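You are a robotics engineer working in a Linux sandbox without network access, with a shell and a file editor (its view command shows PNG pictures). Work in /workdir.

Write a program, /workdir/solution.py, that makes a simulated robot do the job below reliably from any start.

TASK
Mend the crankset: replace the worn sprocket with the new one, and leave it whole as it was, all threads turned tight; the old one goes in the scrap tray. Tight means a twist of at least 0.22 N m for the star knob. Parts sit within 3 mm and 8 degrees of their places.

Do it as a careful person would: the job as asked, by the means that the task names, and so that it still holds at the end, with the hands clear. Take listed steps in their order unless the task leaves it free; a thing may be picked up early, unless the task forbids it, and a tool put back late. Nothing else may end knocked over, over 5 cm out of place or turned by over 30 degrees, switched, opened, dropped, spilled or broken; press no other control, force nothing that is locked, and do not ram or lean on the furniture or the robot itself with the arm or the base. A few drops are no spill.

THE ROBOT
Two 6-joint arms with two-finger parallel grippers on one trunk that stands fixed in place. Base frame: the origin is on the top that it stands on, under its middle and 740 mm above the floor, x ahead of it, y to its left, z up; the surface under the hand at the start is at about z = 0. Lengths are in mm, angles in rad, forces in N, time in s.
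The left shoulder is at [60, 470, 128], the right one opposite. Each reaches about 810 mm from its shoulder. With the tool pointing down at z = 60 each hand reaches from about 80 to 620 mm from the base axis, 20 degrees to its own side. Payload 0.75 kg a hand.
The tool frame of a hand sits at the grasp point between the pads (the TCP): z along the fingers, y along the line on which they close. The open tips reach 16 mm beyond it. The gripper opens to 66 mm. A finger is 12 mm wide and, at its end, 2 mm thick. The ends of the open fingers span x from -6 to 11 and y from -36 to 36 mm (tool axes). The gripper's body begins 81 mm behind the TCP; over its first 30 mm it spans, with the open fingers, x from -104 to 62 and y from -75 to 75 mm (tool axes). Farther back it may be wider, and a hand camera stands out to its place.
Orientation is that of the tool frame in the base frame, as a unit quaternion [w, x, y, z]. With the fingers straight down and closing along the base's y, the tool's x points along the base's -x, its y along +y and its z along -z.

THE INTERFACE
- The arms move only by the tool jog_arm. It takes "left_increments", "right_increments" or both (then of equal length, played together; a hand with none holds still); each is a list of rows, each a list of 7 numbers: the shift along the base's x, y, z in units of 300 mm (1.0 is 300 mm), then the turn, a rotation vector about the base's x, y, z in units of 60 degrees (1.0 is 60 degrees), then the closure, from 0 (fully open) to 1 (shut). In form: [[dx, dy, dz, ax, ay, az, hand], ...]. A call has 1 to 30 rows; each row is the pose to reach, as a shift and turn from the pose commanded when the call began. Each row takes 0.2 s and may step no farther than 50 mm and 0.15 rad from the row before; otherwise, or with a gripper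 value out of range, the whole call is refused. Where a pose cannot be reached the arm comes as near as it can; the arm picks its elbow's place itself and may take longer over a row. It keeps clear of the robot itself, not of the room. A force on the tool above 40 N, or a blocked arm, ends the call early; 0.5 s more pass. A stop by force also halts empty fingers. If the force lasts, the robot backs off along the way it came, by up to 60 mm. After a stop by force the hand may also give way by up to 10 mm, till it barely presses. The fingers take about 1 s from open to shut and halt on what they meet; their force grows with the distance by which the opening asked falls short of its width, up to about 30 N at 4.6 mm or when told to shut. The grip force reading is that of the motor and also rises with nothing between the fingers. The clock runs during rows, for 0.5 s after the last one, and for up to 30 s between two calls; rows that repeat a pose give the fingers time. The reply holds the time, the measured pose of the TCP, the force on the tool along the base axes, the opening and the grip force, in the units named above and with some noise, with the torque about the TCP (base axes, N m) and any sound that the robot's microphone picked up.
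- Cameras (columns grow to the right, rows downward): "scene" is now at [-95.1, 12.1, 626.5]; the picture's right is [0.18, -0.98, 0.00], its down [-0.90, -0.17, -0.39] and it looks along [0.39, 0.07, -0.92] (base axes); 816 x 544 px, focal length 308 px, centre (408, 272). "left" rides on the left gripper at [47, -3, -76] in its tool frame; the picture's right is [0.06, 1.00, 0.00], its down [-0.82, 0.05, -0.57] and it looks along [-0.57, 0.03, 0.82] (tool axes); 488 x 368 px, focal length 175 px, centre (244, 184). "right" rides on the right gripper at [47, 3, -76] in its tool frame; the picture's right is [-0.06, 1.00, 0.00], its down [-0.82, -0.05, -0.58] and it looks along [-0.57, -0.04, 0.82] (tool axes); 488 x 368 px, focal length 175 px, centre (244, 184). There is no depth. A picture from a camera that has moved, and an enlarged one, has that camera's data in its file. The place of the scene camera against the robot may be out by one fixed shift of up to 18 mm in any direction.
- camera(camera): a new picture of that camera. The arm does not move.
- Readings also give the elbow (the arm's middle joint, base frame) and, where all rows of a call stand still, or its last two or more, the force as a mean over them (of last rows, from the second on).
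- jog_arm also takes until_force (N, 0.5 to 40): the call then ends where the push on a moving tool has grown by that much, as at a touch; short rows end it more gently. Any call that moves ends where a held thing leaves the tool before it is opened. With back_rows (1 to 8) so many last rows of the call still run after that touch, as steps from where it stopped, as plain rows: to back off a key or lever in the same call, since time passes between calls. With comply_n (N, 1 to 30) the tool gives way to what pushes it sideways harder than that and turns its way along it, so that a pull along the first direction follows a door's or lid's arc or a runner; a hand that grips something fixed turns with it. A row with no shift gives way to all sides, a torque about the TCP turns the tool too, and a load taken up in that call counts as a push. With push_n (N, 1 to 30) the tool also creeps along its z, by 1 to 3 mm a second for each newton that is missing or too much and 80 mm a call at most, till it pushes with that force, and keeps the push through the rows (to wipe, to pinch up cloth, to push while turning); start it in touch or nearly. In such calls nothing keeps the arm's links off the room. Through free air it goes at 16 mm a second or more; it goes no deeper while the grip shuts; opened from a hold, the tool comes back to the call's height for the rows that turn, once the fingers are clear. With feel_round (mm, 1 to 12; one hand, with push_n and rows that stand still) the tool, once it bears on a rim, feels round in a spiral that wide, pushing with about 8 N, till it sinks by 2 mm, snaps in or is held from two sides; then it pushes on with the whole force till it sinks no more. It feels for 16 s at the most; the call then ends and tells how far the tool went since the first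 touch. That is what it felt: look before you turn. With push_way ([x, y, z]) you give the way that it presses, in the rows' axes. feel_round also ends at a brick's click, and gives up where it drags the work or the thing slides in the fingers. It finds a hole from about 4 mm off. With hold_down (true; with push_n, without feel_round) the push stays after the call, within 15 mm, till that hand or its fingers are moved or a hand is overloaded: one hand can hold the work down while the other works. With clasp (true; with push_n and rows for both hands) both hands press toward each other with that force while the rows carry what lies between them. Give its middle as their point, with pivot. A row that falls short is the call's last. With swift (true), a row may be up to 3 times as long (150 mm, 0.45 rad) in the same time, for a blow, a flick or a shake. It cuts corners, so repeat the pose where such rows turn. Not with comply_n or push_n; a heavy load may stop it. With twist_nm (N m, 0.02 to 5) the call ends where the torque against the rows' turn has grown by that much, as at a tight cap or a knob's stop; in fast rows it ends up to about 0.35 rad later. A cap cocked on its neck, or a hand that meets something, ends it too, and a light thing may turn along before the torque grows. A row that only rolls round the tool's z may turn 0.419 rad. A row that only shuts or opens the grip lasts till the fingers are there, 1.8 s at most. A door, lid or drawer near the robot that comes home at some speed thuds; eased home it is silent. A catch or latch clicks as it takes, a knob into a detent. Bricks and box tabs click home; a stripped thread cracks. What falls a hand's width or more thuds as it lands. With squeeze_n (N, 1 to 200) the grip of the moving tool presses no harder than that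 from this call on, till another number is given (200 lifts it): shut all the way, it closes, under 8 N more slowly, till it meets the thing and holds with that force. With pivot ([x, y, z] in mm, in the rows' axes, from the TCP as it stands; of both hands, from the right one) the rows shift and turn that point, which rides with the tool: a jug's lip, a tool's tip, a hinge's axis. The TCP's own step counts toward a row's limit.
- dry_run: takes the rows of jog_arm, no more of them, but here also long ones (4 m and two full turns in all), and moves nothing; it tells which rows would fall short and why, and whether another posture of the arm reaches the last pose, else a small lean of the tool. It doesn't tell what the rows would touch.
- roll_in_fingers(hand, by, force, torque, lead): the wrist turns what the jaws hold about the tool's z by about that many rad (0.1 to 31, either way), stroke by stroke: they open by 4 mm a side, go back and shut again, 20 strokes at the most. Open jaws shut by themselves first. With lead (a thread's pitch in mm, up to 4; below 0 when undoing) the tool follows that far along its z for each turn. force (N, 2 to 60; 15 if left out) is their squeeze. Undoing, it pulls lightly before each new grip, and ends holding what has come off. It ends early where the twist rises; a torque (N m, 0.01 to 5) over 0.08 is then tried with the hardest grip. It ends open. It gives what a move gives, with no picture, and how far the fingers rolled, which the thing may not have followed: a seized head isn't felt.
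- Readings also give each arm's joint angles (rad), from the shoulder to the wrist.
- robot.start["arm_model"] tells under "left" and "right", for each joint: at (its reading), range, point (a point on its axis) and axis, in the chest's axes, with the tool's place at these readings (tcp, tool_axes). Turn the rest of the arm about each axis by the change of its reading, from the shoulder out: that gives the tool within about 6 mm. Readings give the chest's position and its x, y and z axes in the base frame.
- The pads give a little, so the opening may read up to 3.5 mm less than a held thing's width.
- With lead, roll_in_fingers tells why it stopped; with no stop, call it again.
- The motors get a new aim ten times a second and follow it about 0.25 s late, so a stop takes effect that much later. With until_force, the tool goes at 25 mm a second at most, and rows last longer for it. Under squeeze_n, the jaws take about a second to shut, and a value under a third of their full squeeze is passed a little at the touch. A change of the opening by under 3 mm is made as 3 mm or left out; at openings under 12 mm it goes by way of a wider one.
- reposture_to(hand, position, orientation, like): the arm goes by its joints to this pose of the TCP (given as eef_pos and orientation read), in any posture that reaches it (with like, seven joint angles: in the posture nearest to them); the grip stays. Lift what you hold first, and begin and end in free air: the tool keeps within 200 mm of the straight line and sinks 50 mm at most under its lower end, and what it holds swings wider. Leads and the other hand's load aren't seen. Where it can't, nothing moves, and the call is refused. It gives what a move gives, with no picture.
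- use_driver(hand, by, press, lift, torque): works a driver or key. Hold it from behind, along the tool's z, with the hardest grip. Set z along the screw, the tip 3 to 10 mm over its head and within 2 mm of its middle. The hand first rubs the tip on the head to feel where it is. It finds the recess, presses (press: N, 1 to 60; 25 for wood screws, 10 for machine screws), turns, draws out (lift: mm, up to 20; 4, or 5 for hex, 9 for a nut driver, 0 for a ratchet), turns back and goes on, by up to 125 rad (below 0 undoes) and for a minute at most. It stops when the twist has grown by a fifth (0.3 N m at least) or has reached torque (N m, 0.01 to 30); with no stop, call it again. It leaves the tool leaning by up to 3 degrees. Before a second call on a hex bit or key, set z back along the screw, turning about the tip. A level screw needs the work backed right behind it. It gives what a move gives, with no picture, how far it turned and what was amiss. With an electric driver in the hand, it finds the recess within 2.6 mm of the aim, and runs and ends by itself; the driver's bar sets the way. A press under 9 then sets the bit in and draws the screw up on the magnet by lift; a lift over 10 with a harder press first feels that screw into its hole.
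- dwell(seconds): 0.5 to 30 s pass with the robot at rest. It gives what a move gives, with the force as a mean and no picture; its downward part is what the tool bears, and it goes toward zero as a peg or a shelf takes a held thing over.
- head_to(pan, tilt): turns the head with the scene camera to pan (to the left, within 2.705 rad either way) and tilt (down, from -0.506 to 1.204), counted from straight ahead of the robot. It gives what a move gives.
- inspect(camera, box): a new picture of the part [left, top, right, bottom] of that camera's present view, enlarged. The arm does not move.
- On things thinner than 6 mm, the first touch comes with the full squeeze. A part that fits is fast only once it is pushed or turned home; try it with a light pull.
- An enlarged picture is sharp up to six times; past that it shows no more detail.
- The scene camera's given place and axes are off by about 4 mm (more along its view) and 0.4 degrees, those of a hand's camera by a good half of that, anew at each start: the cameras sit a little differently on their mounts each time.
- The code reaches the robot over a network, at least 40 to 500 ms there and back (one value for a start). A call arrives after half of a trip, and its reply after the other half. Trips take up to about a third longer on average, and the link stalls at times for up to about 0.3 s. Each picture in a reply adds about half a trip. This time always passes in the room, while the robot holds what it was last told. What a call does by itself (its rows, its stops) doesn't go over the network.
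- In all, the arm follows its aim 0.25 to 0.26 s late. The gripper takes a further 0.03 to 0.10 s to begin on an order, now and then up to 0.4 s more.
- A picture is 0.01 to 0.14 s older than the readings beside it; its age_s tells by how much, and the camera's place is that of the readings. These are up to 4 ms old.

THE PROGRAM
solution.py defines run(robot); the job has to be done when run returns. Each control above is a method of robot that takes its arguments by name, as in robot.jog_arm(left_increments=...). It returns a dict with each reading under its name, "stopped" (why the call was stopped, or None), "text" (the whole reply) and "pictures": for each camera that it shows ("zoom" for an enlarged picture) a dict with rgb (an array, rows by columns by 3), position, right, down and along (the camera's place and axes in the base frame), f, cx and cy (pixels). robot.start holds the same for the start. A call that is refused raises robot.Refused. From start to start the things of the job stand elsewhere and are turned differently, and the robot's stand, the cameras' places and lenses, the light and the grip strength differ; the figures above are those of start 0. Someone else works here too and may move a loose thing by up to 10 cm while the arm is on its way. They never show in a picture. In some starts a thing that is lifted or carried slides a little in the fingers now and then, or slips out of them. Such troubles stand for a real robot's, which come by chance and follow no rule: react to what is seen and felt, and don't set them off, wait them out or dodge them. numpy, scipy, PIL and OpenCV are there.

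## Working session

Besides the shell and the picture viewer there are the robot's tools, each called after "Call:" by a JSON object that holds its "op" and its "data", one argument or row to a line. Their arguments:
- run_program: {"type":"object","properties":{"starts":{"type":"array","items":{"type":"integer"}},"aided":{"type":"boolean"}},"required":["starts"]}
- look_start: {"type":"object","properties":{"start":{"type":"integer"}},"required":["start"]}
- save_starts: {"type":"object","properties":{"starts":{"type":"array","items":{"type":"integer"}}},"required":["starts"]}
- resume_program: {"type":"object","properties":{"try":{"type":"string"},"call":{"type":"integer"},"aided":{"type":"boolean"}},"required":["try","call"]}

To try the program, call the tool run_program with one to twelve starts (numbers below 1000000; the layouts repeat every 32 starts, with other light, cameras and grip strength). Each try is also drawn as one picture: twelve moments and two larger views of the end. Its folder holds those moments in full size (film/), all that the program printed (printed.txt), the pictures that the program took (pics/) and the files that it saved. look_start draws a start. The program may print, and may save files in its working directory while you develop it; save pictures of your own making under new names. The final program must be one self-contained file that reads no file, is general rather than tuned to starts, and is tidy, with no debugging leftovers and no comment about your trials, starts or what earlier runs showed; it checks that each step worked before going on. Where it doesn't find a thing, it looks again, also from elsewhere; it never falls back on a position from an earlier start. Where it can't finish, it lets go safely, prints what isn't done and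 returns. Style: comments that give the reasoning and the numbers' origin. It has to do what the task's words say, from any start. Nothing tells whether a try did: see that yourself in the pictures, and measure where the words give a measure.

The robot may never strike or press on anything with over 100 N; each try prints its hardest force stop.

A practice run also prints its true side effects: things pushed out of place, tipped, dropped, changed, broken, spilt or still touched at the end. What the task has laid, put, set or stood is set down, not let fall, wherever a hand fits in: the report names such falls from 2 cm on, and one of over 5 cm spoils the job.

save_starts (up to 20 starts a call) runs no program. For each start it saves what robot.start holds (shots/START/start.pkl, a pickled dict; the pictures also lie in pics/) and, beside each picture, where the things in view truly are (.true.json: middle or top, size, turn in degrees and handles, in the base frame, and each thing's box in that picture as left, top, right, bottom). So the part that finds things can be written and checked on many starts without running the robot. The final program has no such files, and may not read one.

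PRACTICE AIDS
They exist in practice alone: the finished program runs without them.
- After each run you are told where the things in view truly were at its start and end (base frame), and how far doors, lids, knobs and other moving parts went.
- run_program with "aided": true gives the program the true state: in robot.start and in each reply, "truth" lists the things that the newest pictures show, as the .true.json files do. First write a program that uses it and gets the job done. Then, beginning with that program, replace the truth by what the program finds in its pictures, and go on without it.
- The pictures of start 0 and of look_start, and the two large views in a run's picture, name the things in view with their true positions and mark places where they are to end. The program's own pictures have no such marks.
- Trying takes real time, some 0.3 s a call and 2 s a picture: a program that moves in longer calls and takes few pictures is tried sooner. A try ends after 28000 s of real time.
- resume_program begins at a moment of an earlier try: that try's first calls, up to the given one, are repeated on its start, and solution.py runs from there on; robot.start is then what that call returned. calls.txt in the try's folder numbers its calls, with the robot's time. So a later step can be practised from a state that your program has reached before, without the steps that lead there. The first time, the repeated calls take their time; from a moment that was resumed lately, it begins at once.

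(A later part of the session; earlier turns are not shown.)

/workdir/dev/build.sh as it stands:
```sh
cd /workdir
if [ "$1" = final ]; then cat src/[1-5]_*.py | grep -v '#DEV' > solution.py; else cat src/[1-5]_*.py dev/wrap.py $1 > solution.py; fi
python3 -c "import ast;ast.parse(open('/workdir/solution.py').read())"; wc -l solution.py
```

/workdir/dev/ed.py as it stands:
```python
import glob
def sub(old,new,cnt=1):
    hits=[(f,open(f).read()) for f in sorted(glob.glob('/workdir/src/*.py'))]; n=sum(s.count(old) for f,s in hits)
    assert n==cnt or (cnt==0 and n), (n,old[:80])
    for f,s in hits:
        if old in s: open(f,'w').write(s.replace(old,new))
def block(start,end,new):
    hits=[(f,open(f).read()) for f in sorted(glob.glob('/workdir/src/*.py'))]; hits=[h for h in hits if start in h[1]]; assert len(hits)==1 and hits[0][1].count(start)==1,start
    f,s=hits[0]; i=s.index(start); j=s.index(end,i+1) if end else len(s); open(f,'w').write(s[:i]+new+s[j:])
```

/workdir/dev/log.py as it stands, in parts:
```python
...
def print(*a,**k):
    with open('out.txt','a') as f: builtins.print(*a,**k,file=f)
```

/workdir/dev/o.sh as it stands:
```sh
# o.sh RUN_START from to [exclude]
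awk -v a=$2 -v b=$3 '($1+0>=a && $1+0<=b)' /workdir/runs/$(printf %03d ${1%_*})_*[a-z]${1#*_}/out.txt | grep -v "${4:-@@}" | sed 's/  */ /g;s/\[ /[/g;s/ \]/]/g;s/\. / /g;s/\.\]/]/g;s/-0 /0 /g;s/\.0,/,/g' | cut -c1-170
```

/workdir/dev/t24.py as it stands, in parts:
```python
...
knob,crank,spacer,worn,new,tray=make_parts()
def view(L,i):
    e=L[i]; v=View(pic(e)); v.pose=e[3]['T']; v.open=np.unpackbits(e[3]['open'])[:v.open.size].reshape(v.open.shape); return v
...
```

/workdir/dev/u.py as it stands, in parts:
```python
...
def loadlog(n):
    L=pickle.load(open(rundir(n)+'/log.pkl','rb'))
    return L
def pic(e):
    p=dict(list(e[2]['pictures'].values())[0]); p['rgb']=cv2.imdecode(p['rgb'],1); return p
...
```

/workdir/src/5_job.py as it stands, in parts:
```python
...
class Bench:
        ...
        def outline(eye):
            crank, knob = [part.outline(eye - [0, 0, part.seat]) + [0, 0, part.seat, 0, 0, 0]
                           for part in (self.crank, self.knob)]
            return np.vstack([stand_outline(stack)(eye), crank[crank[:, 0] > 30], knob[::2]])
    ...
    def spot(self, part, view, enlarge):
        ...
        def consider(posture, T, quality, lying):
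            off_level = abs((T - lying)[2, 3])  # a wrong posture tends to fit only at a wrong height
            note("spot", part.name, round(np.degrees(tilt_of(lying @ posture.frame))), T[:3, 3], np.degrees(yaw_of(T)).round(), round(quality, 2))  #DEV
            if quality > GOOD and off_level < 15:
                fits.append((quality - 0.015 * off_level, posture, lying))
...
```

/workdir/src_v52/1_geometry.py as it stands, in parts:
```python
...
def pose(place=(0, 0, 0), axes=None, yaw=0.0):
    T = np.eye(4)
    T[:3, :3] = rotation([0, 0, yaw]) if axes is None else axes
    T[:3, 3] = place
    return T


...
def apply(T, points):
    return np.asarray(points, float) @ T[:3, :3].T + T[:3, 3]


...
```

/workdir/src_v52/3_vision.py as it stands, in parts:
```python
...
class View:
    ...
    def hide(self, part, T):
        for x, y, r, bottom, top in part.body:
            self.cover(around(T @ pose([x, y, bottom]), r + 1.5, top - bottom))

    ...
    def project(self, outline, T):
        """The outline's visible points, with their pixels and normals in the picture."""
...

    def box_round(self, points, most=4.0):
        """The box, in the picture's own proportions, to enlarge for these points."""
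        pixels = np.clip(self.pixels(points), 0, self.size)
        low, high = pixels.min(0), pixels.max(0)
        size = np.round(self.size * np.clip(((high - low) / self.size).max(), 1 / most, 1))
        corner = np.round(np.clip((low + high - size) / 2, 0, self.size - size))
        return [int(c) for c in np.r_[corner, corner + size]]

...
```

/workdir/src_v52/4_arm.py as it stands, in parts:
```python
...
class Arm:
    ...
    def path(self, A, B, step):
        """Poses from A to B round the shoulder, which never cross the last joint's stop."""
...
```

Call:
{"op": "run_program", "data": {
  "starts": [185,192,193,194,195,196,197,198,199,200,201,202],
  "aided": true
}}

```text
start 185: the program ran to its end; ended at 1010 s after 668 calls; force stops 0; side effects: none; picture: runs/052_start185/film.png
truly, at the start (base frame, mm): new sprocket middle [138.0, 18.0, 11.0], turned 79.0 degrees; shaft spacer middle [0.0, 190.0, 80.0], turned 90.0 degrees; crank arm middle [48.0, 190.0, 122.0], turned 0.0 degrees; star knob middle [0.0, 190.0, 119.0], turned 90.0 degrees; worn sprocket middle [0.0, 190.0, 61.0], turned 90.0 degrees; scrap tray top [20.0, -210.0, 4.0], turned 90.0 degrees
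truly, at the end (base frame, mm): new sprocket middle [0.0, 190.0, 61.0], turned 90.0 degrees; shaft spacer middle [0.0, 190.0, 80.0], turned 0.0 degrees; crank arm middle [48.0, 188.0, 122.0], turned -2.0 degrees; star knob middle [0.0, 190.0, 119.0], turned -87.0 degrees; worn sprocket middle [19.0, -212.0, 15.0], turned -1.0 degrees; scrap tray top [20.0, -210.0, 4.0], turned 90.0 degrees
The new sprocket is on, the star knob is tight and the worn one is in the tray.
calls 669 time 1010.0 cpu 21

start 192: the program ran to its end; ended at 1091 s after 632 calls; force stops 0; side effects: none; picture: runs/052_start192/film.png
truly, at the start (base frame, mm): new sprocket middle [19.0, -202.0, 11.0], turned -49.0 degrees; shaft spacer middle [150.0, -140.0, 80.0], turned -90.0 degrees; crank arm middle [102.0, -140.0, 122.0], turned -180.0 degrees; star knob middle [150.0, -140.0, 119.0], turned -90.0 degrees; worn sprocket middle [150.0, -140.0, 61.0], turned -90.0 degrees; scrap tray top [130.0, 260.0, 4.0], turned -90.0 degrees; sealed grease tub middle [520.0, -420.0, 30.0], turned -103.0 degrees; leaflet middle [407.0, -20.0, 133.0], turned -79.0 degrees
truly, at the end (base frame, mm): new sprocket middle [150.0, -140.0, 61.0], turned -90.0 degrees; shaft spacer middle [150.0, -140.0, 80.0], turned -90.0 degrees; crank arm middle [102.0, -138.0, 122.0], turned 178.0 degrees; star knob middle [150.0, -140.0, 119.0], turned -28.0 degrees; worn sprocket middle [129.0, 260.0, 15.0], turned -91.0 degrees; scrap tray top [130.0, 260.0, 4.0], turned -90.0 degrees; sealed grease tub middle [520.0, -420.0, 30.0], turned -103.0 degrees; scrap tray middle [130.0, 260.0, 16.0], turned -90.0 degrees
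The new sprocket is on, the star knob is tight and the worn one is in the tray.
calls 633 time 1091.1 cpu 26

start 193: the program ran to its end; ended at 898 s after 571 calls; force stops 0; side effects: none; picture: runs/052_start193/film.png
truly, at the start (base frame, mm): new sprocket middle [156.0, -9.0, 11.0], turned 86.0 degrees; shaft spacer middle [50.0, 240.0, 80.0], turned 90.0 degrees; crank arm middle [98.0, 240.0, 122.0], turned 0.0 degrees; star knob middle [50.0, 240.0, 119.0], turned 90.0 degrees; worn sprocket middle [50.0, 240.0, 61.0], turned 90.0 degrees; scrap tray top [70.0, -160.0, 4.0], turned 90.0 degrees
truly, at the end (base frame, mm): new sprocket middle [50.0, 240.0, 61.0], turned 90.0 degrees; shaft spacer middle [50.0, 240.0, 80.0], turned 90.0 degrees; crank arm middle [98.0, 240.0, 122.0], turned -1.0 degrees; star knob middle [50.0, 240.0, 119.0], turned -150.0 degrees; worn sprocket middle [67.0, -160.0, 15.0], turned 91.0 degrees; scrap tray top [70.0, -160.0, 4.0], turned 90.0 degrees
The new sprocket is on, the star knob is tight and the worn one is in the tray.
calls 572 time 897.5 cpu 18

start 194: the program ran to its end; ended at 835 s after 547 calls; force stops 0; side effects: none; picture: runs/052_start194/film.png
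truly, at the start (base frame, mm): new sprocket middle [154.0, 80.0, 11.0], turned -145.0 degrees; shaft spacer middle [50.0, 240.0, 80.0], turned 90.0 degrees; crank arm middle [98.0, 240.0, 122.0], turned 0.0 degrees; star knob middle [50.0, 240.0, 119.0], turned 90.0 degrees; worn sprocket middle [50.0, 240.0, 61.0], turned 90.0 degrees; scrap tray top [70.0, -160.0, 4.0], turned 90.0 degrees
truly, at the end (base frame, mm): new sprocket middle [50.0, 240.0, 61.0], turned 180.0 degrees; shaft spacer middle [50.0, 240.0, 80.0], turned 90.0 degrees; crank arm middle [98.0, 240.0, 122.0], turned -1.0 degrees; star knob middle [50.0, 240.0, 119.0], turned -165.0 degrees; worn sprocket middle [68.0, -160.0, 15.0], turned 88.0 degrees; scrap tray top [70.0, -160.0, 4.0], turned 90.0 degrees
The new sprocket is on, the star knob is tight and the worn one is in the tray.
calls 548 time 834.7 cpu 17

start 195: the program ran to its end; ended at 1008 s after 638 calls; force stops 0; side effects: none; picture: runs/052_start195/film.png
truly, at the start (base frame, mm): new sprocket middle [186.0, 177.0, 11.0], turned -108.0 degrees; shaft spacer middle [50.0, 240.0, 80.0], turned 90.0 degrees; crank arm middle [98.0, 240.0, 122.0], turned 0.0 degrees; star knob middle [50.0, 240.0, 119.0], turned 90.0 degrees; worn sprocket middle [50.0, 240.0, 61.0], turned 90.0 degrees; scrap tray top [70.0, -160.0, 4.0], turned 90.0 degrees
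truly, at the end (base frame, mm): new sprocket middle [50.0, 240.0, 61.0], turned 90.0 degrees; shaft spacer middle [50.0, 240.0, 80.0], turned 90.0 degrees; crank arm middle [98.0, 239.0, 122.0], turned -2.0 degrees; star knob middle [50.0, 240.0, 119.0], turned 152.0 degrees; worn sprocket middle [68.0, -160.0, 15.0], turned 85.0 degrees; scrap tray top [70.0, -160.0, 4.0], turned 90.0 degrees
The worn sprocket has slipped from the fingers; looking for it.
The new sprocket is on, the star knob is tight and the worn one is in the tray.
calls 639 time 1007.5 cpu 20

start 196: the program ran to its end; ended at 956 s after 574 calls; force stops 0; side effects: none; picture: runs/052_start196/film.png
truly, at the start (base frame, mm): new sprocket middle [165.0, 46.0, 11.0], turned -145.0 degrees; shaft spacer middle [100.0, 190.0, 80.0], turned 90.0 degrees; crank arm middle [148.0, 190.0, 122.0], turned 0.0 degrees; star knob middle [100.0, 190.0, 119.0], turned 90.0 degrees; worn sprocket middle [100.0, 190.0, 61.0], turned 90.0 degrees; scrap tray top [120.0, -210.0, 4.0], turned 90.0 degrees; scrap tray middle [120.0, -210.0, 16.0], turned 90.0 degrees
truly, at the end (base frame, mm): new sprocket middle [100.0, 190.0, 61.0], turned -180.0 degrees; shaft spacer middle [100.0, 190.0, 80.0], turned 90.0 degrees; crank arm middle [148.0, 190.0, 122.0], turned -1.0 degrees; star knob middle [100.0, 190.0, 119.0], turned -166.0 degrees; worn sprocket middle [118.0, -209.0, 15.0], turned 91.0 degrees; scrap tray top [120.0, -210.0, 4.0], turned 90.0 degrees; scrap tray middle [120.0, -210.0, 16.0], turned 90.0 degrees
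The new sprocket is on, the star knob is tight and the worn one is in the tray.
calls 575 time 956.3 cpu 18

start 197: the program ran to its end; ended at 894 s after 585 calls; force stops 0; side effects: none; picture: runs/052_start197/film.png
truly, at the start (base frame, mm): new sprocket middle [194.0, 68.0, 11.0], turned 98.0 degrees; shaft spacer middle [100.0, 240.0, 80.0], turned 90.0 degrees; crank arm middle [148.0, 240.0, 122.0], turned 0.0 degrees; star knob middle [100.0, 240.0, 119.0], turned 90.0 degrees; worn sprocket middle [100.0, 240.0, 61.0], turned 90.0 degrees; scrap tray top [120.0, -160.0, 4.0], turned 90.0 degrees
truly, at the end (base frame, mm): new sprocket middle [100.0, 240.0, 61.0], turned 90.0 degrees; shaft spacer middle [100.0, 240.0, 80.0], turned 180.0 degrees; crank arm middle [148.0, 238.0, 122.0], turned -2.0 degrees; star knob middle [100.0, 240.0, 119.0], turned -149.0 degrees; worn sprocket middle [118.0, -159.0, 15.0], turned 90.0 degrees; scrap tray top [120.0, -160.0, 4.0], turned 90.0 degrees
The new sprocket is on, the star knob is tight and the worn one is in the tray.
calls 586 time 893.8 cpu 21

start 198: the program ran to its end; ended at 910 s after 606 calls; force stops 0; side effects: none; picture: runs/052_start198/film.png
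truly, at the start (base frame, mm): new sprocket middle [152.0, 24.0, 11.0], turned 152.0 degrees; shaft spacer middle [100.0, 190.0, 80.0], turned 90.0 degrees; crank arm middle [148.0, 190.0, 122.0], turned 0.0 degrees; star knob middle [100.0, 190.0, 119.0], turned 90.0 degrees; worn sprocket middle [100.0, 190.0, 61.0], turned 90.0 degrees; scrap tray top [120.0, -210.0, 4.0], turned 90.0 degrees; scrap tray middle [120.0, -210.0, 16.0], turned 90.0 degrees
truly, at the end (base frame, mm): new sprocket middle [100.0, 190.0, 61.0], turned -180.0 degrees; shaft spacer middle [100.0, 190.0, 80.0], turned 88.0 degrees; crank arm middle [148.0, 188.0, 122.0], turned -2.0 degrees; star knob middle [100.0, 190.0, 119.0], turned 167.0 degrees; worn sprocket middle [118.0, -210.0, 15.0], turned 92.0 degrees; scrap tray top [120.0, -210.0, 4.0], turned 90.0 degrees; scrap tray middle [120.0, -210.0, 16.0], turned 90.0 degrees
The crank has slipped from the fingers; looking for it.
The new sprocket is on, the star knob is tight and the worn one is in the tray.
calls 607 time 910.1 cpu 19

start 199: the program ran to its end; ended at 1029 s after 603 calls; force stops 0; side effects: none; picture: runs/052_start199/film.png
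truly, at the start (base frame, mm): new sprocket middle [230.0, 0.0, 11.0], turned -85.0 degrees; shaft spacer middle [100.0, 140.0, 80.0], turned 90.0 degrees; crank arm middle [148.0, 140.0, 122.0], turned 0.0 degrees; star knob middle [100.0, 140.0, 119.0], turned 90.0 degrees; worn sprocket middle [100.0, 140.0, 61.0], turned 90.0 degrees; scrap tray top [120.0, -260.0, 4.0], turned 90.0 degrees; scrap tray middle [120.0, -260.0, 16.0], turned 90.0 degrees
truly, at the end (base frame, mm): new sprocket middle [100.0, 140.0, 61.0], turned -90.0 degrees; shaft spacer middle [100.0, 140.0, 80.0], turned 90.0 degrees; crank arm middle [148.0, 139.0, 122.0], turned -1.0 degrees; star knob middle [100.0, 140.0, 119.0], turned -148.0 degrees; worn sprocket middle [117.0, -262.0, 15.0], turned 89.0 degrees; scrap tray top [120.0, -260.0, 4.0], turned 90.0 degrees; scrap tray middle [120.0, -260.0, 16.0], turned 90.0 degrees
The new sprocket is on, the star knob is tight and the worn one is in the tray.
calls 604 time 1028.5 cpu 20

start 200: the program ran to its end; ended at 1074 s after 657 calls; force stops 0; side effects: none; picture: runs/052_start200/film.png
truly, at the start (base frame, mm): new sprocket middle [149.0, -34.0, 11.0], turned -82.0 degrees; shaft spacer middle [150.0, -240.0, 80.0], turned -90.0 degrees; crank arm middle [102.0, -240.0, 122.0], turned -180.0 degrees; star knob middle [150.0, -240.0, 119.0], turned -90.0 degrees; worn sprocket middle [150.0, -240.0, 61.0], turned -90.0 degrees; scrap tray top [130.0, 160.0, 4.0], turned -90.0 degrees; sealed grease tub middle [520.0, -520.0, 30.0], turned -103.0 degrees
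truly, at the end (base frame, mm): new sprocket middle [150.0, -240.0, 61.0], turned -90.0 degrees; shaft spacer middle [150.0, -240.0, 80.0], turned -90.0 degrees; crank arm middle [102.0, -239.0, 122.0], turned 178.0 degrees; star knob middle [150.0, -240.0, 119.0], turned 76.0 degrees; worn sprocket middle [131.0, 160.0, 15.0], turned 60.0 degrees; scrap tray top [130.0, 160.0, 4.0], turned -90.0 degrees; sealed grease tub middle [520.0, -520.0, 30.0], turned -103.0 degrees
The new sprocket is on, the star knob is tight and the worn one is in the tray.
calls 658 time 1073.9 cpu 22

start 201: the program ran to its end; ended at 915 s after 610 calls; force stops 0; side effects: none; picture: runs/052_start201/film.png
truly, at the start (base frame, mm): new sprocket middle [154.0, 240.0, 11.0], turned -67.0 degrees; shaft spacer middle [0.0, 190.0, 80.0], turned 90.0 degrees; crank arm middle [48.0, 190.0, 122.0], turned 0.0 degrees; star knob middle [0.0, 190.0, 119.0], turned 90.0 degrees; worn sprocket middle [0.0, 190.0, 61.0], turned 90.0 degrees; scrap tray top [20.0, -210.0, 4.0], turned 90.0 degrees
truly, at the end (base frame, mm): new sprocket middle [0.0, 190.0, 61.0], turned -90.0 degrees; shaft spacer middle [0.0, 190.0, 80.0], turned 90.0 degrees; crank arm middle [48.0, 190.0, 122.0], turned -1.0 degrees; star knob middle [0.0, 190.0, 119.0], turned 30.0 degrees; worn sprocket middle [18.0, -211.0, 15.0], turned 91.0 degrees; scrap tray top [20.0, -210.0, 4.0], turned 90.0 degrees
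The new sprocket is on, the star knob is tight and the worn one is in the tray.
calls 611 time 914.9 cpu 19

start 202: the program ran to its end; ended at 1280 s after 731 calls; force stops 0; side effects: none; picture: runs/052_start202/film.png
truly, at the start (base frame, mm): new sprocket middle [159.0, 72.0, 11.0], turned 16.0 degrees; shaft spacer middle [50.0, 240.0, 80.0], turned 90.0 degrees; crank arm middle [98.0, 240.0, 122.0], turned 0.0 degrees; star knob middle [50.0, 240.0, 119.0], turned 90.0 degrees; worn sprocket middle [50.0, 240.0, 61.0], turned 90.0 degrees; scrap tray top [70.0, -160.0, 4.0], turned 90.0 degrees
truly, at the end (base frame, mm): new sprocket middle [50.0, 240.0, 61.0], turned 1.0 degrees; shaft spacer middle [50.0, 240.0, 80.0], turned -178.0 degrees; crank arm middle [98.0, 239.0, 122.0], turned -2.0 degrees; star knob middle [50.0, 240.0, 119.0], turned 147.0 degrees; worn sprocket middle [69.0, -160.0, 15.0], turned 88.0 degrees; scrap tray top [70.0, -160.0, 4.0], turned 90.0 degrees
The spacer has slipped from the fingers; looking for it.
The spacer has slipped from the fingers; looking for it.
The new sprocket is on, the star knob is tight and the worn one is in the tray.
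calls 732 time 1280.3 cpu 25
```

```bash
cd /workdir; python3 dev/s.py 52 | head -90
```

```text
## 052_start185
   289 locate spacer [110.9 97.8 3.1] [-8.8 -13.4 0 -0 0 -0] 0.0 T[60, 57, 9.0],64,0
   293 spot spacer 0 [55.9 50.1 -2.3] -27.0 0.83
   295 grasp ODD 32 36 room 3.0
   312 travel [130 105 45] -30.0 z 64.0 2 3 3
## 052_start192
   337 wiggles 5 fit spacer
   348 AGAIN spacer
## 052_start193
   550 ASIDE [6 6] 1.0
## 052_start194
   536 grip worn [0.6 0.1 -6.6 0.2 1 -2.5] [-0.6 0.4 28] 0.86 31.2 T[69, -161, 35.0],89,0
## 052_start195
   227 LOST worn [147.8 52.4 46.4]
   237 spot worn 0 [151.1 49.2 -3.9] 0.0 0.9
   237 == remove worn
   250 reach 5 [3.2 1.4 -0.1 0.1 0.2 -0.1] [-2 4 -1]
   257 reach 5 [2.7 1.1 0.3 -0.3 -0.3 -0.1] [-1 4 1]
   300 wiggles 3 fit new sprocket
## 052_start196
## 052_start197
   245 locate new [189.6 79.9 -1.5] [-11 10.6 -1.3 0 -0.1 -41.6] 0.12 T[130, 90, 11.0],98,0
   249 spot new 0 [136.2 91.1 -3.9] 8.0 0.84
   567 locate scrap tray [111.4 -158 -2.6] [-19.1 5.5 -2.6 -0 0.5 0.2] 0.93 T[120, -160, 16.0],90,0
## 052_start198
   165 LOST crank [158.9 191.3 128.8]
   175 shaft crank [-0.8 -0.3 4.9 -0.1 6.1 0.1] 0.9 T[150, 190, 120.0],0,5
   175 == remove crank
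## 052_start199
## 052_start200
   595 sighting 0.28
   597 sighting 0.33
   599 sighting 0.19
   603 spot worn 0 [116.5 4.3 -1.7] -0.0 0.88
## 052_start201
## 052_start202
   293 SOUND heard: thud
   293 LOST spacer [220.9 178.6 153.8]
   303 spot spacer 0 [0.3 148.8 0.4] 7.0 0.78
   303 == fit spacer
   305 CRAMPED spacer crank
   337 == fit spacer
   342 locate spacer [16.1 156.6 -0.1] [15.8 7.7 -0.1 -0 -0 0.2] 0.12 T[216, 242, 13.0],180,90
   349 spot spacer 90 [224.2 249.4 -3.1] 89.0 0.97
   351 grasp ODD 0 14 room 60.0
   380 grasp ODD 40 0 room 46.0
   414 LOST spacer [194.2 111 44.7]
   424 spot knob 0 [102.1 123.6 0.9] 23.0 0.96
   425 == fit spacer
```

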